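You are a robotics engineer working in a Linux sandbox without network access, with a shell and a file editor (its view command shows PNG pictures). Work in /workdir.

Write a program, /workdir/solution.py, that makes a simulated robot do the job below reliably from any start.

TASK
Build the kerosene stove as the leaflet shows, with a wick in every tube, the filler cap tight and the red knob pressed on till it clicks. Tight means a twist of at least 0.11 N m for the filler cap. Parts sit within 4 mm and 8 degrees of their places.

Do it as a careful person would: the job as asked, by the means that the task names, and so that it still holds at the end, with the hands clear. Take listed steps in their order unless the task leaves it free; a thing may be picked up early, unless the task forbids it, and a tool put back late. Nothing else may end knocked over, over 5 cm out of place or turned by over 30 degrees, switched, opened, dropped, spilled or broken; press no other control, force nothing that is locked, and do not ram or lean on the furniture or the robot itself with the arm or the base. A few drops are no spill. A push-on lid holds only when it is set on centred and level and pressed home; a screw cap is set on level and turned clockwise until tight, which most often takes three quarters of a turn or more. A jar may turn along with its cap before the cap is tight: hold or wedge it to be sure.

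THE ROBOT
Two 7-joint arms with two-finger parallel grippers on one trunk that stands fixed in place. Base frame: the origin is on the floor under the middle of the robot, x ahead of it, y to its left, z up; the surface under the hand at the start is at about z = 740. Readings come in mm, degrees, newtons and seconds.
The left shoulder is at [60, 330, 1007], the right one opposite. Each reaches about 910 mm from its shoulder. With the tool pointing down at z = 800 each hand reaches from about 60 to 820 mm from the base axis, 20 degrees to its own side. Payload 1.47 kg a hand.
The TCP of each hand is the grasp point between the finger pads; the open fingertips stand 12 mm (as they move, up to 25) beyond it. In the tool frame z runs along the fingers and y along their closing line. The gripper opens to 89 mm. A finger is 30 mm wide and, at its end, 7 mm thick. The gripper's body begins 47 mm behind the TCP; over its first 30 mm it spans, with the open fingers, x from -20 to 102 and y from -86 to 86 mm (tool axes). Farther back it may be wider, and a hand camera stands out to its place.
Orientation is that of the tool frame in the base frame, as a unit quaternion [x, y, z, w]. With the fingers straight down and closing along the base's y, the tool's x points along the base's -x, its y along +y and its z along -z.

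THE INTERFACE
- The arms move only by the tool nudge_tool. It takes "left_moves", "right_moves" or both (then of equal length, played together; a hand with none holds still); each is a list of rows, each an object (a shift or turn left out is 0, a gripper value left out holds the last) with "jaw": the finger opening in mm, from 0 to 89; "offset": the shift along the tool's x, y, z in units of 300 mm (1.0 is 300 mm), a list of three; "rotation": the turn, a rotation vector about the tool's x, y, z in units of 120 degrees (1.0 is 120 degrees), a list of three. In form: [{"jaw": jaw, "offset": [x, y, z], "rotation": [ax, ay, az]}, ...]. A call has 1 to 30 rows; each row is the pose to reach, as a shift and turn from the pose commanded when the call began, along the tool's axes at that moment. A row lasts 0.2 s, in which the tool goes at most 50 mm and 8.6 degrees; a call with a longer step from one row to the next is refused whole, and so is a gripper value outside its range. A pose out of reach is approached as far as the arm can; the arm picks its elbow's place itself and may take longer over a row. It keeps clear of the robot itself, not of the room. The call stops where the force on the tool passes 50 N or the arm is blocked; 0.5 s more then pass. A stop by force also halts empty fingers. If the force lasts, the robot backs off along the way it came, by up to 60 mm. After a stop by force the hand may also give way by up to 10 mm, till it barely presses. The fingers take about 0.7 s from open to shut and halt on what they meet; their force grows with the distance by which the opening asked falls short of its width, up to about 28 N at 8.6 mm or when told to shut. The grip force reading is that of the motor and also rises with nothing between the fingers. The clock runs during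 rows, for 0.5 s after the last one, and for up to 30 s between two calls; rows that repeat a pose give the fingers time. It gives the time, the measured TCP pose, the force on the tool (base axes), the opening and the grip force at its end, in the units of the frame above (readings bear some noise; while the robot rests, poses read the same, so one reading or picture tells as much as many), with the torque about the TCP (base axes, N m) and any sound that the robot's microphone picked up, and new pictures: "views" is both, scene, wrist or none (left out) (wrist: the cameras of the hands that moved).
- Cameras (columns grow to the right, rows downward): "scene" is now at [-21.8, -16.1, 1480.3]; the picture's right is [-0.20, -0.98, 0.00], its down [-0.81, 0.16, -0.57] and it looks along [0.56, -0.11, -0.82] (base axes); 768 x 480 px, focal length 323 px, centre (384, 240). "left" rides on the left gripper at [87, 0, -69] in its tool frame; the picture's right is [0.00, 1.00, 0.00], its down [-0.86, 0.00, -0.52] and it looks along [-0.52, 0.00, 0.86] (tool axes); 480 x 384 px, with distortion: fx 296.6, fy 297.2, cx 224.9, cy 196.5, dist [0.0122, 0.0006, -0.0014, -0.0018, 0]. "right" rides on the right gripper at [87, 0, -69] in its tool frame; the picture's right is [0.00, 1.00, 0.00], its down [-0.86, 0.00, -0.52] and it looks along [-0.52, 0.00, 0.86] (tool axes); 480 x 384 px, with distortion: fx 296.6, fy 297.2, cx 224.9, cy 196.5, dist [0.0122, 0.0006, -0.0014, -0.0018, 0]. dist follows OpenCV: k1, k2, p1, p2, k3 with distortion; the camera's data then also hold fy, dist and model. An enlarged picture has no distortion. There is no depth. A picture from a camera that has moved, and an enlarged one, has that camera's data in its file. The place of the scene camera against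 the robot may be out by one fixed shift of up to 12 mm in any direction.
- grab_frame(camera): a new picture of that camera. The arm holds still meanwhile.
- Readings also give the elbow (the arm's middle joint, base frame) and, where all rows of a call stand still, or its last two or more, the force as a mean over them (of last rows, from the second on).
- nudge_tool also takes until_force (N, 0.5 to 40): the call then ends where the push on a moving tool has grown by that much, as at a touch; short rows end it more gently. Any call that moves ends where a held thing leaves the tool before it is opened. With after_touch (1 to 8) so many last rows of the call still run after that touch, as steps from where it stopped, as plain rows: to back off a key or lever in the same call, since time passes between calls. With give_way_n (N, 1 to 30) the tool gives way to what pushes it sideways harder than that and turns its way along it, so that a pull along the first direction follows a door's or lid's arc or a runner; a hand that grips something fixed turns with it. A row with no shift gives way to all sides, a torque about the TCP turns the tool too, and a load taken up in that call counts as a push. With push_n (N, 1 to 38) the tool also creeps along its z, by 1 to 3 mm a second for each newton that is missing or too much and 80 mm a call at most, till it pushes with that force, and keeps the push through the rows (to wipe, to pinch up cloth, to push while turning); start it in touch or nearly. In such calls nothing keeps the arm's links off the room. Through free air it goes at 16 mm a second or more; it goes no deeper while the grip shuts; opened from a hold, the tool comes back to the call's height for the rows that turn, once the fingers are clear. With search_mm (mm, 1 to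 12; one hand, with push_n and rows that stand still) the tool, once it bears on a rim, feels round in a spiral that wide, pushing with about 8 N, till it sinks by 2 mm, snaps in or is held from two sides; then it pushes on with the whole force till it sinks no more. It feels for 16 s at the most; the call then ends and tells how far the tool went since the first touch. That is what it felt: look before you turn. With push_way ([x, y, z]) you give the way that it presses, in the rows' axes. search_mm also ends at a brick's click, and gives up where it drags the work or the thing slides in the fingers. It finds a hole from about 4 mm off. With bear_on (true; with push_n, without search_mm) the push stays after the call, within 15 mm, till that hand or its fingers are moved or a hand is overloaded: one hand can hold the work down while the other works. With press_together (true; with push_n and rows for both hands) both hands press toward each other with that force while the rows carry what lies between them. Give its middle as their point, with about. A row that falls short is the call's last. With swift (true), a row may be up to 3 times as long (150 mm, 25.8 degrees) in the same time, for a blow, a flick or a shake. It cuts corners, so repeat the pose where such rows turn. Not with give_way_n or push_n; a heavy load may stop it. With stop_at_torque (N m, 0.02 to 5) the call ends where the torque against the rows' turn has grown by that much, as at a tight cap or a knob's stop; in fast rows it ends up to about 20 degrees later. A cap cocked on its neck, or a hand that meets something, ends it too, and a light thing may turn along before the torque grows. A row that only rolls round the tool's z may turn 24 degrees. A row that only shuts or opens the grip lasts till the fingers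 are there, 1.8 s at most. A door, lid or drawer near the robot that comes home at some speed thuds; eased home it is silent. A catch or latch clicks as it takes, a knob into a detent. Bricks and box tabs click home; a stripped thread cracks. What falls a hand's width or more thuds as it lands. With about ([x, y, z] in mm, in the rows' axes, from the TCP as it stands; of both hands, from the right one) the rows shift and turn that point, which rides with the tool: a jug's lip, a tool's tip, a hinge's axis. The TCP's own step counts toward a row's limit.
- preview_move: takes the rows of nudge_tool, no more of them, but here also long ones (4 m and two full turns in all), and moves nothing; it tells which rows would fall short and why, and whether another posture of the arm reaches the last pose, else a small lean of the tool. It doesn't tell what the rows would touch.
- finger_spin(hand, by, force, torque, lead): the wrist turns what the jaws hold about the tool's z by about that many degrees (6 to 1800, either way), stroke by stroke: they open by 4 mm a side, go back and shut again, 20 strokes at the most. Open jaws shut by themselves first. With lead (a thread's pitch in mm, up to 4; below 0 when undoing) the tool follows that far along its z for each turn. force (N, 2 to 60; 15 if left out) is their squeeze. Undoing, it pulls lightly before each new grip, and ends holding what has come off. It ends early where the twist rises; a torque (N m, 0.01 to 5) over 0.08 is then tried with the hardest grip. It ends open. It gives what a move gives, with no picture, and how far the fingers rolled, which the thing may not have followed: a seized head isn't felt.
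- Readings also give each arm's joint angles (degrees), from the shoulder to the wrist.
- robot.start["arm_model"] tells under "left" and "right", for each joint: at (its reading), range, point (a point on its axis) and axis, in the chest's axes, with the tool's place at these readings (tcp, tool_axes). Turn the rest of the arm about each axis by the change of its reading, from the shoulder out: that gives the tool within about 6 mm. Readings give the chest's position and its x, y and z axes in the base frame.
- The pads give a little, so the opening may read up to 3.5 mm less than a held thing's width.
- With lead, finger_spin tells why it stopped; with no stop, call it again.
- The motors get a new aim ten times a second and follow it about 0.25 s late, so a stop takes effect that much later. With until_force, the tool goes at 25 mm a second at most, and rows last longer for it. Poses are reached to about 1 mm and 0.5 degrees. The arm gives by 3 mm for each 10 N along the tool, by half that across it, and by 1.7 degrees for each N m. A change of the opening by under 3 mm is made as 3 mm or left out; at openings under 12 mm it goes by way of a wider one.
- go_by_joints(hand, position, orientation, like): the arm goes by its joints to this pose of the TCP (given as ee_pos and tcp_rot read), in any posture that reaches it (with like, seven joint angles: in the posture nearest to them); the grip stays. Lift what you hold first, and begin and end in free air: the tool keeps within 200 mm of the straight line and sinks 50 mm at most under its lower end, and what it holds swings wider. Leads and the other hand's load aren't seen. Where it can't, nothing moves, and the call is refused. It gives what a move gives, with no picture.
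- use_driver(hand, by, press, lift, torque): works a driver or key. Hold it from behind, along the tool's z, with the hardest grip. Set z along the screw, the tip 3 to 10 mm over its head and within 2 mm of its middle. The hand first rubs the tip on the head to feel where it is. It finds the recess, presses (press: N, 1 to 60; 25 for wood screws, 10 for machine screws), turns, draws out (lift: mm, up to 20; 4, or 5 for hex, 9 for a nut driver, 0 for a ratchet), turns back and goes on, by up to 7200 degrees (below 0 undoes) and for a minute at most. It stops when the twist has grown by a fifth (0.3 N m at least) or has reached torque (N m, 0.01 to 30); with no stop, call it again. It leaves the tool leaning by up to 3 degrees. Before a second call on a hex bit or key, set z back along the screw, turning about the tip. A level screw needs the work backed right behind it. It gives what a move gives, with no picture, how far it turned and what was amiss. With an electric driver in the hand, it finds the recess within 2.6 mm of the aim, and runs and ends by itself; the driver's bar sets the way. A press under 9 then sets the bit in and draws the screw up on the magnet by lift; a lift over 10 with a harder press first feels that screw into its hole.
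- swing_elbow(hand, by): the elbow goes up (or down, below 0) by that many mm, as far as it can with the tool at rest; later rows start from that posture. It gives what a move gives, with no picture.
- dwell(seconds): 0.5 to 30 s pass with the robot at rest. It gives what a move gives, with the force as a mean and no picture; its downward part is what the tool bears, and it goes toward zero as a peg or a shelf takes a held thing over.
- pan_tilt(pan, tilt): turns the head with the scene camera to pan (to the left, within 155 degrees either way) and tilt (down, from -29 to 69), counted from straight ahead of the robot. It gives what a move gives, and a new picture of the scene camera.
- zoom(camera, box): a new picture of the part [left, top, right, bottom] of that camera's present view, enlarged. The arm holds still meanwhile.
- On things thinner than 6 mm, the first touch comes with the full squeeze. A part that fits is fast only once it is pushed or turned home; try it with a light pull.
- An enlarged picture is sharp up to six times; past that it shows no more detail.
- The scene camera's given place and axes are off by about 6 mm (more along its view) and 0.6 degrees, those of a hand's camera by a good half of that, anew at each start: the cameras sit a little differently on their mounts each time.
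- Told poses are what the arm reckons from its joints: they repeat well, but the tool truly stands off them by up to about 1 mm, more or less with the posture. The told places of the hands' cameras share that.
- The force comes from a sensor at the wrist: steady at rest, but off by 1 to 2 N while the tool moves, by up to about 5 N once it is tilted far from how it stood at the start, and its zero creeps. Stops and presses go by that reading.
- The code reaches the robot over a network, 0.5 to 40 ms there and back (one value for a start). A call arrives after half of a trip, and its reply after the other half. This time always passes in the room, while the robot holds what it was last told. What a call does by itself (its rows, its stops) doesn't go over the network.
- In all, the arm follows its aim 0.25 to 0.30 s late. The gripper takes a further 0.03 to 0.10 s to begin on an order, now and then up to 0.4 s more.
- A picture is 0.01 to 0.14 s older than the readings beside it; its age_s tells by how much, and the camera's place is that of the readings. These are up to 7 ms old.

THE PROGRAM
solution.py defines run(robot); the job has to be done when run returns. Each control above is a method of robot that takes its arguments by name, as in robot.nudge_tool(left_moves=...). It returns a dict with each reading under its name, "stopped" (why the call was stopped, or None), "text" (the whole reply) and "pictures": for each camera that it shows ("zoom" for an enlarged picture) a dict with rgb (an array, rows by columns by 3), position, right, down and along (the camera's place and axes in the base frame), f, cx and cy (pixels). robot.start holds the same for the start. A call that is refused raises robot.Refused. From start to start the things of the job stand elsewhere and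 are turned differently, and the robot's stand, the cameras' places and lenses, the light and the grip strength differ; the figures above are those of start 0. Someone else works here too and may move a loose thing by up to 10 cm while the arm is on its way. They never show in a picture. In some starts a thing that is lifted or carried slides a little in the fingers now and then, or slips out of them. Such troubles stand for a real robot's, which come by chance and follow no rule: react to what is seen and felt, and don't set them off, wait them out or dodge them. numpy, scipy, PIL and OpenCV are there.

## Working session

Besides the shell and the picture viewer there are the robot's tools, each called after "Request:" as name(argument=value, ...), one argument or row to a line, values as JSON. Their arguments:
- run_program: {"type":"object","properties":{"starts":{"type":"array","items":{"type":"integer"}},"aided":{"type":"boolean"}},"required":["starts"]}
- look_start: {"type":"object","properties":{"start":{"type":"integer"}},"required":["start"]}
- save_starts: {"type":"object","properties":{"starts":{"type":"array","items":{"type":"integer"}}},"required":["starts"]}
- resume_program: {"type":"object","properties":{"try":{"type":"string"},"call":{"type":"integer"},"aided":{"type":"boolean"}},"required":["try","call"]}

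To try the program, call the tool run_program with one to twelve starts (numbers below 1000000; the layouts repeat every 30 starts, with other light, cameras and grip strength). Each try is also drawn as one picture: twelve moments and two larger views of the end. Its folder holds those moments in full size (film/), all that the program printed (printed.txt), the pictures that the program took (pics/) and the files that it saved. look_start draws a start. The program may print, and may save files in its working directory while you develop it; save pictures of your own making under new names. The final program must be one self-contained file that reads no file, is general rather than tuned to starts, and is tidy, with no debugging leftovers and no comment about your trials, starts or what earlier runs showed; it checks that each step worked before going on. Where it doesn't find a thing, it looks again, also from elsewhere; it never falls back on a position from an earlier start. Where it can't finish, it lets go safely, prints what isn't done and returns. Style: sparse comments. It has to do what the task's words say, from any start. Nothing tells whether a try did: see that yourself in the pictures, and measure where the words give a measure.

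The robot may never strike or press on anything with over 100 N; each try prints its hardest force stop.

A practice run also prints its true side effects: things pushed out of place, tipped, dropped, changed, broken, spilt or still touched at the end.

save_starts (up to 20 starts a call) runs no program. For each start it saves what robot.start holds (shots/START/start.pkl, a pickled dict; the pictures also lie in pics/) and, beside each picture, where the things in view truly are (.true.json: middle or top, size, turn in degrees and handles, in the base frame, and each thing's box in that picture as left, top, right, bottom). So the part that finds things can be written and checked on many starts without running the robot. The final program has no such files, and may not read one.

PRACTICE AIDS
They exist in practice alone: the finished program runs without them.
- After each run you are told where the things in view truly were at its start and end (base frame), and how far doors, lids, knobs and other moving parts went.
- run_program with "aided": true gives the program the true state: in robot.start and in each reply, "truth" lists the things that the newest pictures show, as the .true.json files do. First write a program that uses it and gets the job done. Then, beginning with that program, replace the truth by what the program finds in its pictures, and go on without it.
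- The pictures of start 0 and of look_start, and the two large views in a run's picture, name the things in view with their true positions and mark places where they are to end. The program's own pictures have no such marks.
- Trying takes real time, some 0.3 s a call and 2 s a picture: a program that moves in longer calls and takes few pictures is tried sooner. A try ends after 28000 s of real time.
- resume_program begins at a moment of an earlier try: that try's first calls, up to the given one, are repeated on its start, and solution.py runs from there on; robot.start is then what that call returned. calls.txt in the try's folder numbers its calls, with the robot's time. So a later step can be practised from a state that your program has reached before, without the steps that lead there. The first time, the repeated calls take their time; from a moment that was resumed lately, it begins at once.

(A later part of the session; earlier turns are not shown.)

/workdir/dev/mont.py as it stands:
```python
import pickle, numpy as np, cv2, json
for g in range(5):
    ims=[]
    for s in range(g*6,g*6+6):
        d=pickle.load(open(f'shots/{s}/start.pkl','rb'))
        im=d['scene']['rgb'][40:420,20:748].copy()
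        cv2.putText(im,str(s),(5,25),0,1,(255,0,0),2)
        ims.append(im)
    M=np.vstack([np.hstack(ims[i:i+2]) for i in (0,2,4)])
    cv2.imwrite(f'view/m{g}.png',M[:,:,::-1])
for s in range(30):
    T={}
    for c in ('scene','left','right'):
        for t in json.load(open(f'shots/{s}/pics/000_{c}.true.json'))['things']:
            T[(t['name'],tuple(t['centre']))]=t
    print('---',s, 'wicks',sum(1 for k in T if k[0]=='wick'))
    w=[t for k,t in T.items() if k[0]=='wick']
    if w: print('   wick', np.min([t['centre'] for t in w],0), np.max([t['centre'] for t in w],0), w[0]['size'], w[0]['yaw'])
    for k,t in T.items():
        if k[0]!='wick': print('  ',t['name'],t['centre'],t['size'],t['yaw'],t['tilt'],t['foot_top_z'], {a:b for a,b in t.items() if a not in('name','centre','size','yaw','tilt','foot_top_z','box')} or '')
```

```bash
cd /workdir; sed -i "s/d\['scene'\]/d['pictures']['scene']/" dev/mont.py; python3 dev/mont.py
```

```text
--- 0 wicks 10
   wick [300. 193. 776.] [346. 354. 776.] [10.0, 10.0, 54.0] -91.0
   stove tank [442.0, -39.0, 790.0] [224.0, 224.0, 101.0] 176.0 0 [740.0, 841.0] 
   inner sleeve [347.0, -324.0, 791.0] [63.0, 63.0, 85.0] 99.0 0 [749.0, 834.0] 
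   outer sleeve [325.0, -488.0, 796.0] [116.0, 116.0, 100.0] 131.0 6 [738.0, 853.0] 
   heat shield [594.0, -417.0, 806.0] [147.0, 147.0, 115.0] -13.0 7 [738.0, 874.0] 
   flame spreader [481.0, -259.0, 762.0] [70.0, 70.0, 27.0] 93.0 0 [749.0, 776.0] 
   stove leg [318.0, -239.0, 818.0] [14.0, 14.0, 138.0] -87.0 0 [749.0, 887.0] 
--- 1 wicks 10
   wick [295. 295. 776.] [337. 455. 776.] [10.0, 10.0, 54.0] -90.0
   stove tank [476.0, 62.0, 790.0] [224.0, 224.0, 101.0] -81.0 0 [740.0, 841.0] 
   inner sleeve [754.0, -74.0, 782.0] [63.0, 63.0, 85.0] 17.0 0 [740.0, 825.0] 
   outer sleeve [298.0, -350.0, 797.0] [116.0, 116.0, 100.0] 171.0 7 [737.0, 857.0] 
   heat shield [493.0, -308.0, 806.0] [147.0, 147.0, 115.0] 175.0 0 [749.0, 864.0] 
   flame spreader [463.0, -140.0, 762.0] [70.0, 70.0, 27.0] -90.0 0 [749.0, 776.0] 
   stove leg [300.0, -130.0, 818.0] [14.0, 14.0, 138.0] -90.0 0 [749.0, 887.0] 
--- 2 wicks 10
   wick [345. 295. 776.] [387. 455. 776.] [10.0, 10.0, 54.0] -90.0
   stove tank [528.0, 72.0, 790.0] [224.0, 224.0, 101.0] -96.0 0 [740.0, 841.0] 
   inner sleeve [646.0, -159.0, 791.0] [63.0, 63.0, 85.0] -35.0 0 [749.0, 834.0] 
   outer sleeve [415.0, -332.0, 799.0] [116.0, 116.0, 100.0] -58.0 0 [749.0, 849.0] 
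   heat shield [627.0, -355.0, 804.0] [147.0, 147.0, 115.0] 20.0 5 [737.0, 870.0] 
   flame spreader [526.0, -144.0, 762.0] [70.0, 70.0, 27.0] -98.0 0 [749.0, 776.0] 
   stove leg [366.0, -110.0, 818.0] [14.0, 14.0, 138.0] -98.0 0 [749.0, 887.0] 
--- 3 wicks 10
   wick [298. 240. 776.] [344. 401. 776.] [10.0, 10.0, 54.0] -91.0
   stove tank [485.0, 11.0, 790.0] [224.0, 224.0, 101.0] -91.0 0 [740.0, 841.0] 
   inner sleeve [608.0, -214.0, 788.0] [63.0, 63.0, 85.0] 5.0 12 [739.0, 837.0] 
   outer sleeve [378.0, -423.0, 799.0] [116.0, 116.0, 100.0] -106.0 0 [749.0, 849.0] 
   heat shield [555.0, -401.0, 804.0] [147.0, 147.0, 115.0] -171.0 5 [737.0, 871.0] 
   flame spreader [450.0, -228.0, 762.0] [70.0, 70.0, 27.0] 137.0 0 [749.0, 776.0] 
   stove leg [289.0, -176.0, 818.0] [14.0, 14.0, 138.0] -93.0 0 [749.0, 887.0] 
--- 4 wicks 10
   wick [395. 195. 776.] [437. 355. 776.] [10.0, 10.0, 54.0] -90.0
   stove tank [549.0, -61.0, 790.0] [224.0, 224.0, 101.0] -91.0 0 [740.0, 841.0] 
   inner sleeve [470.0, -314.0, 791.0] [63.0, 63.0, 85.0] 162.0 0 [749.0, 834.0] 
   outer sleeve [421.0, -488.0, 797.0] [116.0, 116.0, 100.0] -137.0 7 [737.0, 857.0] 
   heat shield [644.0, -413.0, 806.0] [147.0, 147.0, 115.0] 175.0 0 [749.0, 864.0] 
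   flame spreader [563.0, -240.0, 762.0] [70.0, 70.0, 27.0] -90.0 0 [749.0, 776.0] 
   stove leg [400.0, -230.0, 818.0] [14.0, 14.0, 138.0] -90.0 0 [749.0, 887.0] 
--- 5 wicks 10
   wick [387. 190. 776.] [432. 351. 776.] [10.0, 10.0, 54.0] -89.0
   stove tank [520.0, -51.0, 790.0] [224.0, 224.0, 101.0] -93.0 0 [740.0, 841.0] 
   inner sleeve [795.0, -73.0, 782.0] [63.0, 63.0, 85.0] -179.0 0 [740.0, 825.0] 
   outer sleeve [402.0, -456.0, 797.0] [116.0, 116.0, 100.0] 95.0 7 [737.0, 857.0] 
   heat shield [656.0, -431.0, 806.0] [147.0, 147.0, 115.0] 6.0 7 [736.0, 875.0] 
   flame spreader [563.0, -240.0, 762.0] [70.0, 70.0, 27.0] -90.0 0 [749.0, 776.0] 
   stove leg [400.0, -230.0, 818.0] [14.0, 14.0, 138.0] -90.0 0 [749.0, 887.0] 
--- 6 wicks 10
   wick [295. 195. 776.] [337. 355. 776.] [10.0, 10.0, 54.0] -90.0
   stove tank [473.0, -38.0, 790.0] [224.0, 224.0, 101.0] 83.0 0 [740.0, 841.0] 
   inner sleeve [670.0, -224.0, 782.0] [63.0, 63.0, 85.0] -69.0 0 [740.0, 825.0] 
   outer sleeve [305.0, -404.0, 799.0] [116.0, 116.0, 100.0] 28.0 0 [749.0, 849.0] 
   heat shield [544.0, -420.0, 806.0] [147.0, 147.0, 115.0] 148.0 0 [749.0, 864.0] 
   flame spreader [463.0, -240.0, 762.0] [70.0, 70.0, 27.0] -90.0 0 [749.0, 776.0] 
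   stove leg [300.0, -230.0, 818.0] [14.0, 14.0, 138.0] -90.0 0 [749.0, 887.0] 
--- 7 wicks 10
   wick [281. 299. 776.] [323. 459. 776.] [10.0, 10.0, 54.0] -90.0
   stove tank [499.0, 51.0, 790.0] [224.0, 224.0, 101.0] 7.0 0 [740.0, 841.0] 
   inner sleeve [560.0, -140.0, 791.0] [63.0, 63.0, 85.0] -90.0 0 [749.0, 834.0] 
   outer sleeve [301.0, -226.0, 799.0] [116.0, 116.0, 100.0] 111.0 0 [749.0, 849.0] 
   heat shield [537.0, -300.0, 806.0] [147.0, 147.0, 115.0] -54.0 0 [749.0, 864.0] 
   flame spreader [463.0, -140.0, 762.0] [70.0, 70.0, 27.0] -90.0 0 [749.0, 776.0] 
   stove leg [300.0, -130.0, 818.0] [14.0, 14.0, 138.0] -90.0 0 [749.0, 887.0] 
--- 8 wicks 10
   wick [328. 272. 776.] [379. 435. 776.] [10.0, 10.0, 54.0] -87.0
   stove tank [516.0, 54.0, 790.0] [224.0, 224.0, 101.0] 178.0 0 [740.0, 841.0] 
   inner sleeve [667.0, -133.0, 789.0] [63.0, 63.0, 85.0] -111.0 15 [737.0, 841.0] 
   outer sleeve [359.0, -364.0, 797.0] [116.0, 116.0, 100.0] 177.0 7 [737.0, 856.0] 
   heat shield [668.0, -312.0, 804.0] [147.0, 147.0, 115.0] 74.0 5 [739.0, 869.0] 
   flame spreader [517.0, -142.0, 762.0] [70.0, 70.0, 27.0] -88.0 0 [749.0, 776.0] 
   stove leg [353.0, -137.0, 818.0] [14.0, 14.0, 138.0] -88.0 0 [749.0, 887.0] 
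--- 9 wicks 10
   wick [542. 249. 776.] [594. 411. 776.] [10.0, 10.0, 54.0] -93.0
   stove tank [723.0, 12.0, 790.0] [224.0, 224.0, 101.0] -90.0 0 [740.0, 841.0] 
   inner sleeve [855.0, -164.0, 788.0] [63.0, 63.0, 85.0] -53.0 13 [738.0, 839.0] 
   outer sleeve [563.0, -367.0, 799.0] [116.0, 116.0, 100.0] -161.0 0 [749.0, 849.0] 
   heat shield [756.0, -390.0, 806.0] [147.0, 147.0, 115.0] 25.0 0 [749.0, 864.0] 
   flame spreader [712.0, -214.0, 762.0] [70.0, 70.0, 27.0] 147.0 0 [749.0, 776.0] 
   stove leg [550.0, -180.0, 818.0] [14.0, 14.0, 138.0] -90.0 0 [749.0, 887.0] 
--- 10 wicks 10
   wick [312. 187. 776.] [365. 350. 776.] [10.0, 10.0, 54.0] -86.0
   stove tank [436.0, -30.0, 790.0] [224.0, 224.0, 101.0] -5.0 0 [740.0, 841.0] 
   inner sleeve [690.0, -131.0, 782.0] [63.0, 63.0, 85.0] 10.0 0 [740.0, 825.0] 
   outer sleeve [308.0, -347.0, 799.0] [116.0, 116.0, 100.0] -54.0 0 [749.0, 849.0] 
   heat shield [532.0, -486.0, 805.0] [147.0, 147.0, 115.0] -61.0 6 [738.0, 872.0] 
   flame spreader [463.0, -240.0, 762.0] [70.0, 70.0, 27.0] -90.0 0 [749.0, 776.0] 
   stove leg [300.0, -230.0, 818.0] [14.0, 14.0, 138.0] -90.0 0 [749.0, 887.0] 
--- 11 wicks 10
   wick [445. 345. 776.] [487. 505. 776.] [10.0, 10.0, 54.0] -90.0
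   stove tank [618.0, 128.0, 790.0] [224.0, 224.0, 101.0] 0.0 0 [740.0, 841.0] 
   inner sleeve [875.0, 23.0, 782.0] [63.0, 63.0, 85.0] 146.0 0 [740.0, 825.0] 
   outer sleeve [463.0, -182.0, 799.0] [116.0, 116.0, 100.0] 75.0 0 [749.0, 849.0] 
   heat shield [726.0, -309.0, 804.0] [147.0, 147.0, 115.0] 162.0 5 [738.0, 870.0] 
   flame spreader [612.0, -134.0, 762.0] [70.0, 70.0, 27.0] -73.0 0 [749.0, 776.0] 
   stove leg [450.0, -80.0, 818.0] [14.0, 14.0, 138.0] -90.0 0 [749.0, 887.0] 
--- 12 wicks 10
   wick [463. 239. 776.] [512. 401. 776.] [10.0, 10.0, 54.0] -87.0
   stove tank [615.0, 10.0, 790.0] [224.0, 224.0, 101.0] -90.0 0 [740.0, 841.0] 
   inner sleeve [739.0, -183.0, 791.0] [63.0, 63.0, 85.0] -17.0 0 [749.0, 834.0] 
   outer sleeve [428.0, -278.0, 799.0] [116.0, 116.0, 100.0] 105.0 0 [749.0, 849.0] 
   heat shield [767.0, -341.0, 804.0] [147.0, 147.0, 115.0] 61.0 6 [737.0, 872.0] 
   flame spreader [604.0, -193.0, 762.0] [70.0, 70.0, 27.0] -89.0 0 [749.0, 776.0] 
   stove leg [441.0, -186.0, 818.0] [14.0, 14.0, 138.0] -89.0 0 [749.0, 887.0] 
--- 13 wicks 10
   wick [345. 245. 776.] [387. 405. 776.] [10.0, 10.0, 54.0] -90.0
   stove tank [520.0, 13.0, 790.0] [224.0, 224.0, 101.0] -82.0 0 [740.0, 841.0] 
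   inner sleeve [371.0, -415.0, 791.0] [63.0, 63.0, 85.0] 61.0 0 [749.0, 834.0] 
   outer sleeve [349.0, -277.0, 799.0] [116.0, 116.0, 100.0] 159.0 0 [749.0, 849.0] 
   heat shield [616.0, -411.0, 804.0] [147.0, 147.0, 115.0] 45.0 5 [739.0, 869.0] 
   flame spreader [513.0, -190.0, 762.0] [70.0, 70.0, 27.0] -90.0 0 [749.0, 776.0] 
   stove leg [350.0, -180.0, 818.0] [14.0, 14.0, 138.0] -90.0 0 [749.0, 887.0] 
--- 14 wicks 10
   wick [231. 277. 776.] [282. 439. 776.] [10.0, 10.0, 54.0] -87.0
   stove tank [419.0, 50.0, 790.0] [224.0, 224.0, 101.0] -94.0 0 [740.0, 841.0] 
   inner sleeve [636.0, -127.0, 782.0] [63.0, 63.0, 85.0] -42.0 0 [740.0, 825.0] 
   outer sleeve [251.0, -318.0, 799.0] [116.0, 116.0, 100.0] 163.0 0 [749.0, 849.0] 
   heat shield [523.0, -287.0, 806.0] [147.0, 147.0, 115.0] 177.0 0 [749.0, 864.0] 
   flame spreader [413.0, -140.0, 762.0] [70.0, 70.0, 27.0] -90.0 0 [749.0, 776.0] 
   stove leg [250.0, -130.0, 818.0] [14.0, 14.0, 138.0] -90.0 0 [749.0, 887.0] 
--- 15 wicks 8
   wick [245. 295. 776.] [287. 455. 776.] [10.0, 10.0, 54.0] -90.0
   stove tank [402.0, 70.0, 790.0] [224.0, 224.0, 101.0] -87.0 0 [740.0, 841.0] 
   inner sleeve [562.0, -150.0, 790.0] [63.0, 63.0, 85.0] 148.0 17 [737.0, 843.0] 
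   outer sleeve [308.0, -277.0, 799.0] [116.0, 116.0, 100.0] 162.0 0 [749.0, 849.0] 
   heat shield [506.0, -365.0, 804.0] [147.0, 147.0, 115.0] -173.0 5 [738.0, 870.0] 
   flame spreader [413.0, -140.0, 762.0] [70.0, 70.0, 27.0] -90.0 0 [749.0, 776.0] 
   stove leg [250.0, -130.0, 818.0] [14.0, 14.0, 138.0] -90.0 0 [749.0, 887.0] 
   stove leg [295.0, -130.0, 818.0] [14.0, 14.0, 138.0] -90.0 0 [749.0, 887.0] 
   stove leg [340.0, -130.0, 818.0] [14.0, 14.0, 138.0] -90.0 0 [749.0, 887.0] 
--- 16 wicks 10
   wick [428. 124. 776.] [485. 287. 776.] [10.0, 10.0, 54.0] -84.0
   stove tank [615.0, -90.0, 790.0] [224.0, 224.0, 101.0] -90.0 0 [740.0, 841.0] 
   inner sleeve [710.0, -290.0, 791.0] [63.0, 63.0, 85.0] -90.0 0 [749.0, 834.0] 
   outer sleeve [458.0, -449.0, 799.0] [116.0, 116.0, 100.0] 57.0 0 [749.0, 849.0] 
   heat shield [715.0, -474.0, 806.0] [147.0, 147.0, 115.0] -145.0 7 [738.0, 873.0] 
   flame spreader [613.0, -290.0, 762.0] [70.0, 70.0, 27.0] -90.0 0 [749.0, 776.0] 
   stove leg [450.0, -280.0, 818.0] [14.0, 14.0, 138.0] -90.0 0 [749.0, 887.0] 
--- 17 wicks 10
   wick [378. 271. 776.] [429. 433. 776.] [10.0, 10.0, 54.0] -87.0
   stove tank [570.0, 58.0, 790.0] [224.0, 224.0, 101.0] -180.0 0 [740.0, 841.0] 
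   inner sleeve [739.0, -132.0, 788.0] [63.0, 63.0, 85.0] 126.0 11 [738.0, 838.0] 
   outer sleeve [420.0, -301.0, 799.0] [116.0, 116.0, 100.0] 41.0 0 [749.0, 849.0] 
   heat shield [688.0, -297.0, 806.0] [147.0, 147.0, 115.0] -82.0 0 [749.0, 864.0] 
   flame spreader [578.0, -142.0, 762.0] [70.0, 70.0, 27.0] -84.0 0 [749.0, 776.0] 
   stove leg [415.0, -149.0, 818.0] [14.0, 14.0, 138.0] -84.0 0 [749.0, 887.0] 
--- 18 wicks 10
   wick [238. 300. 776.] [284. 461. 776.] [10.0, 10.0, 54.0] -92.0
   stove tank [458.0, 74.0, 790.0] [224.0, 224.0, 101.0] -92.0 0 [740.0, 841.0] 
   inner sleeve [512.0, -109.0, 791.0] [63.0, 63.0, 85.0] 22.0 0 [749.0, 834.0] 
   outer sleeve [241.0, -241.0, 799.0] [116.0, 116.0, 100.0] 5.0 0 [749.0, 849.0] 
   heat shield [429.0, -344.0, 806.0] [147.0, 147.0, 115.0] 131.0 0 [749.0, 864.0] 
   flame spreader [416.0, -180.0, 762.0] [70.0, 70.0, 27.0] 14.0 0 [749.0, 776.0] 
   stove leg [250.0, -130.0, 818.0] [14.0, 14.0, 138.0] -90.0 0 [749.0, 887.0] 
--- 19 wicks 10
   wick [395. 245. 776.] [437. 405. 776.] [10.0, 10.0, 54.0] -90.0
   stove tank [531.0, 7.0, 790.0] [224.0, 224.0, 101.0] 15.0 0 [740.0, 841.0] 
   inner sleeve [772.0, -154.0, 782.0] [63.0, 63.0, 85.0] 60.0 0 [740.0, 825.0] 
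   outer sleeve [441.0, -447.0, 797.0] [116.0, 116.0, 100.0] -64.0 7 [738.0, 856.0] 
   heat shield [637.0, -358.0, 806.0] [147.0, 147.0, 115.0] 16.0 0 [749.0, 864.0] 
   flame spreader [563.0, -190.0, 762.0] [70.0, 70.0, 27.0] -90.0 0 [749.0, 776.0] 
   stove leg [400.0, -180.0, 818.0] [14.0, 14.0, 138.0] -90.0 0 [749.0, 887.0] 
--- 20 wicks 7
   wick [237. 304. 776.] [297. 463. 776.] [10.0, 10.0, 54.0] -97.0
   stove tank [410.0, 67.0, 790.0] [224.0, 224.0, 101.0] -90.0 0 [740.0, 841.0] 
   inner sleeve [577.0, 0.0, 782.0] [63.0, 63.0, 85.0] 166.0 0 [740.0, 825.0] 
   outer sleeve [256.0, -289.0, 799.0] [116.0, 116.0, 100.0] -177.0 0 [749.0, 849.0] 
   heat shield [499.0, -357.0, 805.0] [147.0, 147.0, 115.0] -128.0 6 [738.0, 872.0] 
   flame spreader [413.0, -140.0, 762.0] [70.0, 70.0, 27.0] -90.0 0 [749.0, 776.0] 
   stove leg [250.0, -130.0, 818.0] [14.0, 14.0, 138.0] -90.0 0 [749.0, 887.0] 
   stove leg [295.0, -130.0, 818.0] [14.0, 14.0, 138.0] -90.0 0 [749.0, 887.0] 
   stove leg [340.0, -130.0, 818.0] [14.0, 14.0, 138.0] -90.0 0 [749.0, 887.0] 
   pot ring [443.0, 413.0, 762.0] [216.0, 216.0, 26.0] -92.0 0 [749.0, 775.0] 
--- 21 wicks 10
   wick [304. 201. 776.] [350. 362. 776.] [10.0, 10.0, 54.0] -91.0
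   stove tank [468.0, -29.0, 790.0] [224.0, 224.0, 101.0] -90.0 0 [740.0, 841.0] 
   inner sleeve [559.0, -262.0, 791.0] [63.0, 63.0, 85.0] -90.0 0 [749.0, 834.0] 
   outer sleeve [294.0, -386.0, 799.0] [116.0, 116.0, 100.0] 27.0 0 [749.0, 849.0] 
   heat shield [531.0, -423.0, 806.0] [147.0, 147.0, 115.0] 75.0 0 [749.0, 864.0] 
   flame spreader [466.0, -253.0, 762.0] [70.0, 70.0, 27.0] 32.0 0 [749.0, 776.0] 
   stove leg [295.0, -225.0, 818.0] [14.0, 14.0, 138.0] -89.0 0 [749.0, 887.0] 
--- 22 wicks 10
   wick [418. 294. 776.] [460. 454. 776.] [10.0, 10.0, 54.0] -90.0
   stove tank [526.0, 48.0, 790.0] [224.0, 224.0, 101.0] -83.0 0 [740.0, 841.0] 
   inner sleeve [735.0, -29.0, 782.0] [63.0, 63.0, 85.0] -130.0 0 [740.0, 825.0] 
   outer sleeve [433.0, -386.0, 798.0] [116.0, 116.0, 100.0] -3.0 8 [740.0, 856.0] 
   heat shield [654.0, -351.0, 805.0] [147.0, 147.0, 115.0] -163.0 6 [738.0, 872.0] 
   flame spreader [563.0, -140.0, 762.0] [70.0, 70.0, 27.0] -90.0 0 [749.0, 776.0] 
   stove leg [400.0, -130.0, 818.0] [14.0, 14.0, 138.0] -90.0 0 [749.0, 887.0] 
--- 23 wicks 10
   wick [295. 345. 776.] [337. 505. 776.] [10.0, 10.0, 54.0] -90.0
   stove tank [505.0, 125.0, 790.0] [224.0, 224.0, 101.0] -90.0 0 [740.0, 841.0] 
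   inner sleeve [692.0, -36.0, 782.0] [63.0, 63.0, 85.0] -11.0 0 [740.0, 825.0] 
   outer sleeve [286.0, -266.0, 799.0] [116.0, 116.0, 100.0] -27.0 0 [749.0, 849.0] 
   heat shield [554.0, -312.0, 804.0] [147.0, 147.0, 115.0] -150.0 5 [739.0, 869.0] 
   flame spreader [456.0, -94.0, 762.0] [70.0, 70.0, 27.0] -90.0 0 [749.0, 776.0] 
   stove leg [293.0, -84.0, 818.0] [14.0, 14.0, 138.0] -90.0 0 [749.0, 887.0] 
--- 24 wicks 10
   wick [356. 151. 776.] [409. 314. 776.] [10.0, 10.0, 54.0] -94.0
   stove tank [486.0, -95.0, 790.0] [224.0, 224.0, 101.0] -100.0 0 [740.0, 841.0] 
   inner sleeve [720.0, -200.0, 782.0] [63.0, 63.0, 85.0] -157.0 0 [740.0, 825.0] 
   outer sleeve [357.0, -523.0, 796.0] [116.0, 116.0, 100.0] -123.0 7 [739.0, 854.0] 
   heat shield [671.0, -460.0, 804.0] [147.0, 147.0, 115.0] -44.0 5 [737.0, 871.0] 
   flame spreader [513.0, -290.0, 762.0] [70.0, 70.0, 27.0] -90.0 0 [749.0, 776.0] 
   stove leg [350.0, -280.0, 818.0] [14.0, 14.0, 138.0] -90.0 0 [749.0, 887.0] 
--- 25 wicks 10
   wick [295. 245. 776.] [337. 405. 776.] [10.0, 10.0, 54.0] -90.0
   stove tank [484.0, 18.0, 790.0] [224.0, 224.0, 101.0] -7.0 0 [740.0, 841.0] 
   inner sleeve [598.0, -162.0, 789.0] [63.0, 63.0, 85.0] -114.0 15 [737.0, 841.0] 
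   outer sleeve [311.0, -351.0, 799.0] [116.0, 116.0, 100.0] 123.0 0 [749.0, 849.0] 
   heat shield [550.0, -395.0, 805.0] [147.0, 147.0, 115.0] -60.0 6 [739.0, 871.0] 
   flame spreader [463.0, -190.0, 762.0] [70.0, 70.0, 27.0] -90.0 0 [749.0, 776.0] 
   stove leg [300.0, -180.0, 818.0] [14.0, 14.0, 138.0] -90.0 0 [749.0, 887.0] 
--- 26 wicks 10
   wick [313. 195. 776.] [357. 355. 776.] [10.0, 10.0, 54.0] -91.0
   stove tank [427.0, -27.0, 790.0] [224.0, 224.0, 101.0] -89.0 0 [740.0, 841.0] 
   inner sleeve [579.0, -253.0, 791.0] [63.0, 63.0, 85.0] -177.0 0 [749.0, 834.0] 
   outer sleeve [290.0, -487.0, 796.0] [116.0, 116.0, 100.0] 119.0 6 [738.0, 853.0] 
   heat shield [540.0, -502.0, 804.0] [147.0, 147.0, 115.0] 44.0 5 [737.0, 871.0] 
   flame spreader [463.0, -263.0, 762.0] [70.0, 70.0, 27.0] 113.0 0 [749.0, 776.0] 
   stove leg [303.0, -237.0, 818.0] [14.0, 14.0, 138.0] -90.0 0 [749.0, 887.0] 
--- 27 wicks 10
   wick [345. 295. 776.] [387. 455. 776.] [10.0, 10.0, 54.0] -90.0
   stove tank [535.0, 65.0, 790.0] [224.0, 224.0, 101.0] -97.0 0 [740.0, 841.0] 
   inner sleeve [727.0, -82.0, 782.0] [63.0, 63.0, 85.0] -161.0 0 [740.0, 825.0] 
   outer sleeve [354.0, -348.0, 798.0] [116.0, 116.0, 100.0] 99.0 9 [737.0, 860.0] 
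   heat shield [616.0, -343.0, 803.0] [147.0, 147.0, 115.0] -36.0 5 [739.0, 868.0] 
   flame spreader [505.0, -156.0, 762.0] [70.0, 70.0, 27.0] -179.0 0 [749.0, 776.0] 
   stove leg [330.0, -121.0, 818.0] [14.0, 14.0, 138.0] -88.0 0 [749.0, 887.0] 
--- 28 wicks 10
   wick [357. 185. 776.] [405. 347. 776.] [10.0, 10.0, 54.0] -88.0
   stove tank [519.0, -40.0, 790.0] [224.0, 224.0, 101.0] -89.0 0 [740.0, 841.0] 
   inner sleeve [343.0, -57.0, 782.0] [63.0, 63.0, 85.0] 65.0 0 [740.0, 825.0] 
   outer sleeve [364.0, -335.0, 799.0] [116.0, 116.0, 100.0] 12.0 0 [749.0, 849.0] 
   heat shield [486.0, -501.0, 804.0] [147.0, 147.0, 115.0] 93.0 6 [740.0, 869.0] 
   flame spreader [493.0, -240.0, 762.0] [70.0, 70.0, 27.0] -88.0 0 [749.0, 776.0] 
   stove leg [329.0, -236.0, 818.0] [14.0, 14.0, 138.0] -88.0 0 [749.0, 887.0] 
--- 29 wicks 10
   wick [345. 195. 776.] [387. 355. 776.] [10.0, 10.0, 54.0] -90.0
   stove tank [515.0, -40.0, 790.0] [224.0, 224.0, 101.0] -90.0 0 [740.0, 841.0] 
   inner sleeve [708.0, -163.0, 782.0] [63.0, 63.0, 85.0] 126.0 0 [740.0, 825.0] 
   outer sleeve [344.0, -443.0, 797.0] [116.0, 116.0, 100.0] -90.0 8 [737.0, 858.0] 
   heat shield [649.0, -417.0, 804.0] [147.0, 147.0, 115.0] 145.0 6 [738.0, 871.0] 
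   flame spreader [513.0, -240.0, 762.0] [70.0, 70.0, 27.0] -90.0 0 [749.0, 776.0] 
   stove leg [350.0, -230.0, 818.0] [14.0, 14.0, 138.0] -90.0 0 [749.0, 887.0] 
```

View /workdir/view/m0.png

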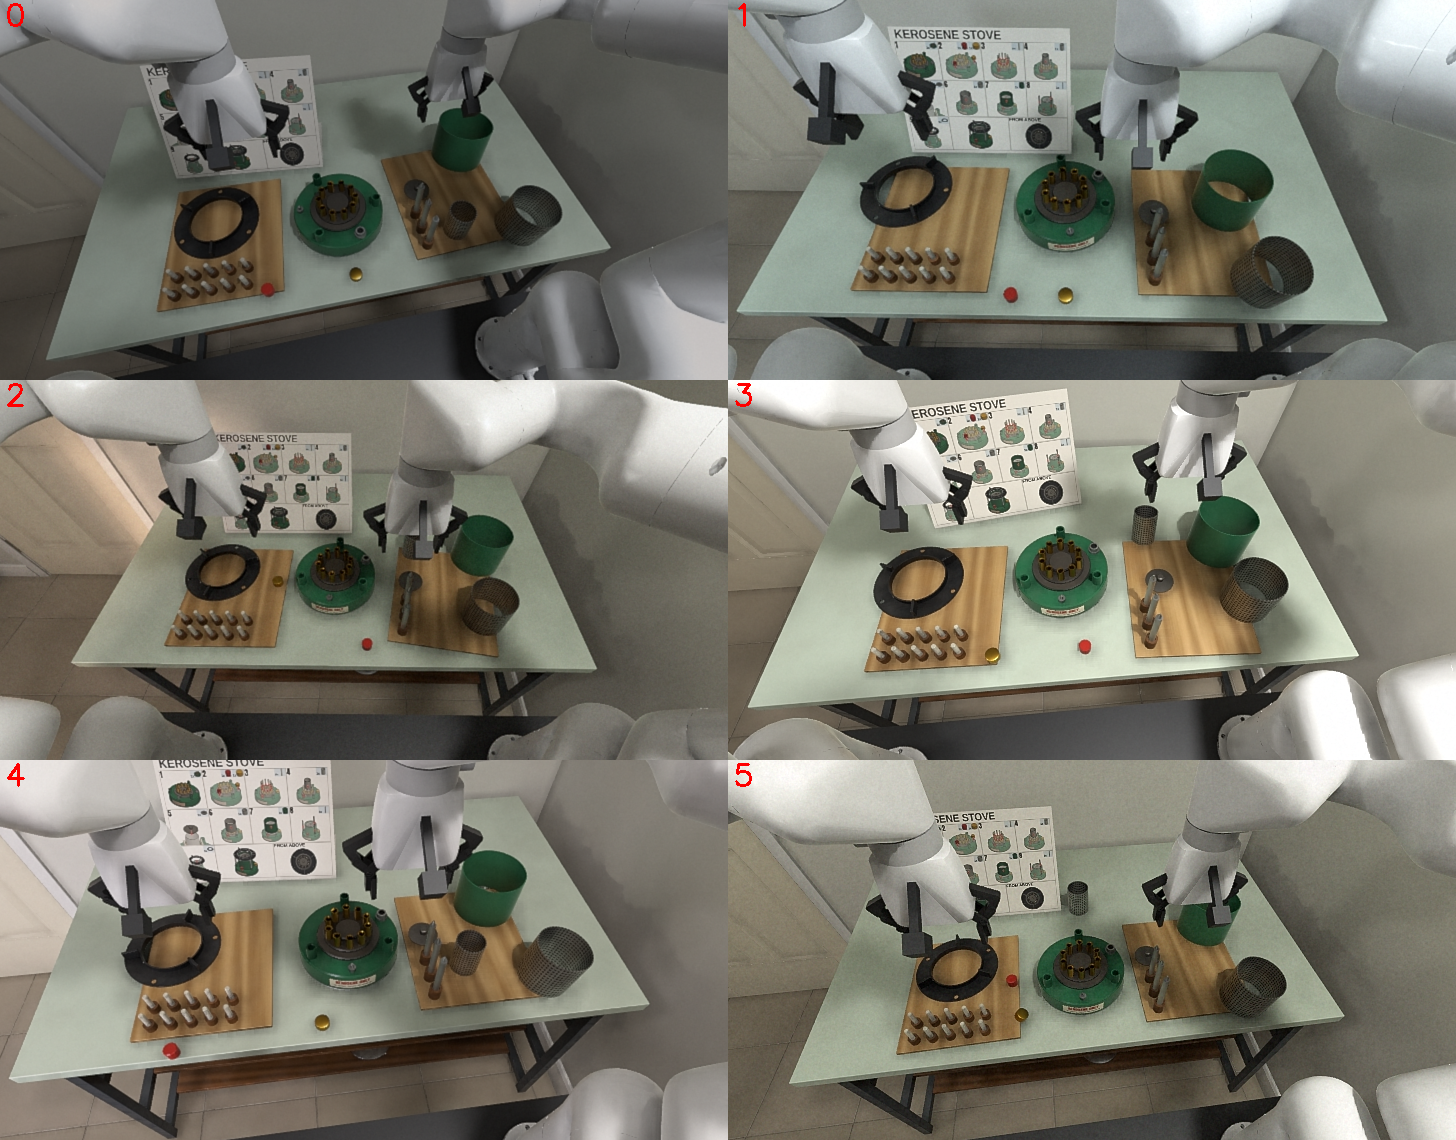

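```bash
cd /workdir; cat > solution.py <<'E'
import numpy as np
def run(robot):
    print(robot.start.get('truth'))
    r=robot.zoom(camera='scene', box=[175,60,375,200])
    print(r['text']); print({k:v for k,v in r['pictures']['zoom'].items() if k!='rgb'}, r['pictures']['zoom']['rgb'].shape)
    for b in ([180,75,280,135],[270,75,370,135],[185,115,285,175],[270,115,370,175],[195,145,295,200],[270,145,370,200],[295,190,425,300],[290,310,380,360],[140,275,260,335],[410,220,490,335],[140,185,260,275]):
        robot.zoom(camera='scene', box=b)
E
```

```text
(no output)
```

Request:
run_program(
  starts=[1],
  aided=true,
)

```text
start 1: the program ran to its end; ended at 0 s after 12 calls; force stops 0; side effects: none; picture: runs/004_start1/film.png
truly, at the start (base frame, mm): stove tank middle [476.0, 62.0, 790.0], turned -81.0 degrees; wick middle [295.0, 455.0, 776.0], turned -90.0 degrees; wick middle [295.0, 415.0, 776.0], turned -90.0 degrees; wick middle [295.0, 375.0, 776.0], turned -90.0 degrees; wick middle [295.0, 335.0, 776.0], turned -90.0 degrees; wick middle [295.0, 295.0, 776.0], turned -90.0 degrees; wick middle [337.0, 455.0, 776.0], turned -90.0 degrees; wick middle [337.0, 415.0, 776.0], turned -90.0 degrees; wick middle [337.0, 375.0, 776.0], turned -90.0 degrees; wick middle [337.0, 335.0, 776.0], turned -90.0 degrees; wick middle [337.0, 295.0, 776.0], turned -90.0 degrees; inner sleeve middle [754.0, -74.0, 782.0], turned 17.0 degrees; outer sleeve middle [298.0, -350.0, 797.0], turned 171.0 degrees; heat shield middle [493.0, -308.0, 806.0], turned 175.0 degrees; flame spreader middle [463.0, -140.0, 762.0], turned -90.0 degrees; stove leg middle [300.0, -130.0, 818.0], turned -90.0 degrees
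truly, at the end (base frame, mm): stove tank middle [476.0, 62.0, 790.0], turned -81.0 degrees; wick middle [295.0, 455.0, 776.0], turned -90.0 degrees; wick middle [295.0, 415.0, 776.0], turned -90.0 degrees; wick middle [295.0, 375.0, 776.0], turned -90.0 degrees; wick middle [295.0, 335.0, 776.0], turned -90.0 degrees; wick middle [295.0, 295.0, 776.0], turned -90.0 degrees; wick middle [337.0, 455.0, 776.0], turned -90.0 degrees; wick middle [337.0, 415.0, 776.0], turned -90.0 degrees; wick middle [337.0, 375.0, 776.0], turned -90.0 degrees; wick middle [337.0, 335.0, 776.0], turned -90.0 degrees; wick middle [337.0, 295.0, 776.0], turned -90.0 degrees; inner sleeve middle [754.0, -74.0, 782.0], turned 17.0 degrees; outer sleeve middle [298.0, -350.0, 797.0], turned 171.0 degrees; heat shield middle [493.0, -308.0, 806.0], turned 175.0 degrees; flame spreader middle [463.0, -140.0, 762.0], turned -90.0 degrees; stove leg middle [300.0, -130.0, 818.0], turned -90.0 degrees
: 'stove tank', 'centre': [476.0, 62.0, 790.0], 'size': [224.0, 224.0, 101.0], 'yaw': -81.0, 'tilt': 0, 'foot_top_z': [740.0, 841.0]}, {'name': 'wick', 'centre': [295.0, 455.0, 776.0], 'size': [10.0, 10.0, 54.0], 'yaw': -90.0, 'tilt': 0, 'foot_top_z': [749.0, 803.0]}, {'name': 'wick', 'centre': [295.0, 415.0, 776.0], 'size': [10.0, 10.0, 54.0], 'yaw': -90.0, 'tilt': 0, 'foot_top_z': [749.0, 803.0]}, {'name': 'wick', 'centre': [295.0, 375.0, 776.0], 'size': [10.0, 10.0, 54.0], 'yaw': -90.0, 'tilt': 0, 'foot_top_z': [749.0, 803.0]}, {'name': 'wick', 'centre': [295.0, 335.0, 776.0], 'size': [10.0, 10.0, 54.0], 'yaw': -90.0, 'tilt': 0, 'foot_top_z': [749.0, 803.0]}, {'name': 'wick', 'centre': [295.0, 295.0, 776.0], 'size': [10.0, 10.0, 54.0], 'yaw': -90.0, 'tilt': 0, 'foot_top_z': [749.0, 803.0]}, {'name':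 'wick', 'centre': [337.0, 455.0, 776.0], 'size': [10.0, 10.0, 54.0], 'yaw': -90.0, 'tilt': 0, 'foot_top_z': [749.0, 803.0]}, {'name': 'wick', 'centre': [337.0, 415.0, 776.0], 'size': [10.0, 10.0, 54.0], 'yaw': -90.0, 'tilt': 0, 'foot_top_z': [749.0, 803.0]}, {'name': 'wick', 'centre': [337.0, 375.0, 776.0], 'size': [10.0, 10.0, 54.0], 'yaw': -90.0, 'tilt': 0, 'foot_top_z': [749.0, 803.0]}, {'name': 'wick', 'centre': [337.0, 335.0, 776.0], 'size': [10.0, 10.0, 54.0], 'yaw': -90.0, 'tilt': 0, 'foot_top_z': [749.0, 803.0]}, {'name': 'wick', 'centre': [337.0, 295.0, 776.0], 'size': [10.0, 10.0, 54.0], 'yaw': -90.0, 'tilt': 0, 'foot_top_z': [749.0, 803.0]}, {'name': 'inner sleeve', 'centre': [754.0, -74.0, 782.0], 'size': [63.0, 63.0, 85.0], 'yaw': 17.0, 'tilt': 0, 'foot_top_z': [740.0, 825.0]}, {'name': 'outer sleeve', 'centre': [298.0, -350.0, 797.0], 'size': [116.0, 116.0, 100.0], 'yaw': 171.0, 'tilt': 7, 'foot_top_z': [737.0, 857.0]}, {'name': 'heat shield', 'centre': [493.0, -308.0, 806.0], 'size': [147.0, 147.0, 115.0], 'yaw': 175.0, 'tilt': 0, 'foot_top_z': [749.0, 864.0]}, {'name': 'flame spreader', 'centre': [463.0, -140.0, 762.0], 'size': [70.0, 70.0, 27.0], 'yaw': -90.0, 'tilt': 0, 'foot_top_z': [749.0, 776.0]}, {'name': 'stove leg', 'centre': [300.0, -130.0, 818.0], 'size': [14.0, 14.0, 138.0], 'yaw': -90.0, 'tilt': 0, 'foot_top_z': [749.0, 887.0]}]
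3.43 times; it has an f, cx and cy of its own
{'position': array([-1.970e+01,  7.000e-01,  1.481e+03]), 'right': array([ 0.0089, -1.    ,  0.    ]), 'down': array([-0.819 , -0.0073, -0.5737]), 'along': array([ 0.5737,  0.0051, -0.8191]), 'f': 1274.9, 'cx': 757.7, 'cy': 617.1, 'age_s': 0.027} (480, 768, 3)
```

```bash
cd /workdir; ls runs/004_start1 runs/004_start1/pics; cat runs/004_start1/calls.txt | head; python3 -c "
import cv2,glob,numpy as np
fs=sorted(glob.glob('runs/004_start1/pics/*zoom*.png'))
ims=[cv2.imread(f) for f in fs]
print([i.shape for i in ims])
def pad(i):
    o=np.zeros((480,768,3),np.uint8); o[:i.shape[0],:i.shape[1]]=i; return o
ims=[pad(i) for i in ims]
cv2.imwrite('view/a.png',np.vstack([np.hstack(ims[1:3]),np.hstack(ims[3:5]),np.hstack(ims[5:7])]))
cv2.imwrite('view/b.png',np.vstack([np.hstack(ims[7:9]),np.hstack(ims[9:11]),np.hstack([ims[11],ims[0]])]))
"
```

```text
runs/004_start1:
calls.txt
film
film.png
pics
printed.txt
solution.py

runs/004_start1/pics:
000_left.json
000_left.png
000_right.json
000_right.png
000_scene.json
000_scene.png
001_zoom.json
001_zoom.png
002_zoom.json
002_zoom.png
003_zoom.json
003_zoom.png
004_zoom.json
004_zoom.png
005_zoom.json
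005_zoom.png
006_zoom.json
006_zoom.png
007_zoom.json
007_zoom.png
008_zoom.json
008_zoom.png
009_zoom.json
009_zoom.png
010_zoom.json
010_zoom.png
011_zoom.json
011_zoom.png
012_zoom.json
012_zoom.png
1 0.0 s zoom
2 0.1 s zoom
3 0.1 s zoom
4 0.1 s zoom
5 0.1 s zoom
6 0.1 s zoom
7 0.1 s zoom
8 0.2 s zoom
9 0.2 s zoom
10 0.2 s zoom
[(480, 768, 3), (480, 768, 3), (480, 768, 3), (480, 768, 3), (480, 768, 3), (480, 768, 3), (480, 768, 3), (480, 768, 3), (480, 768, 3), (480, 768, 3), (480, 768, 3), (480, 768, 3)]
```

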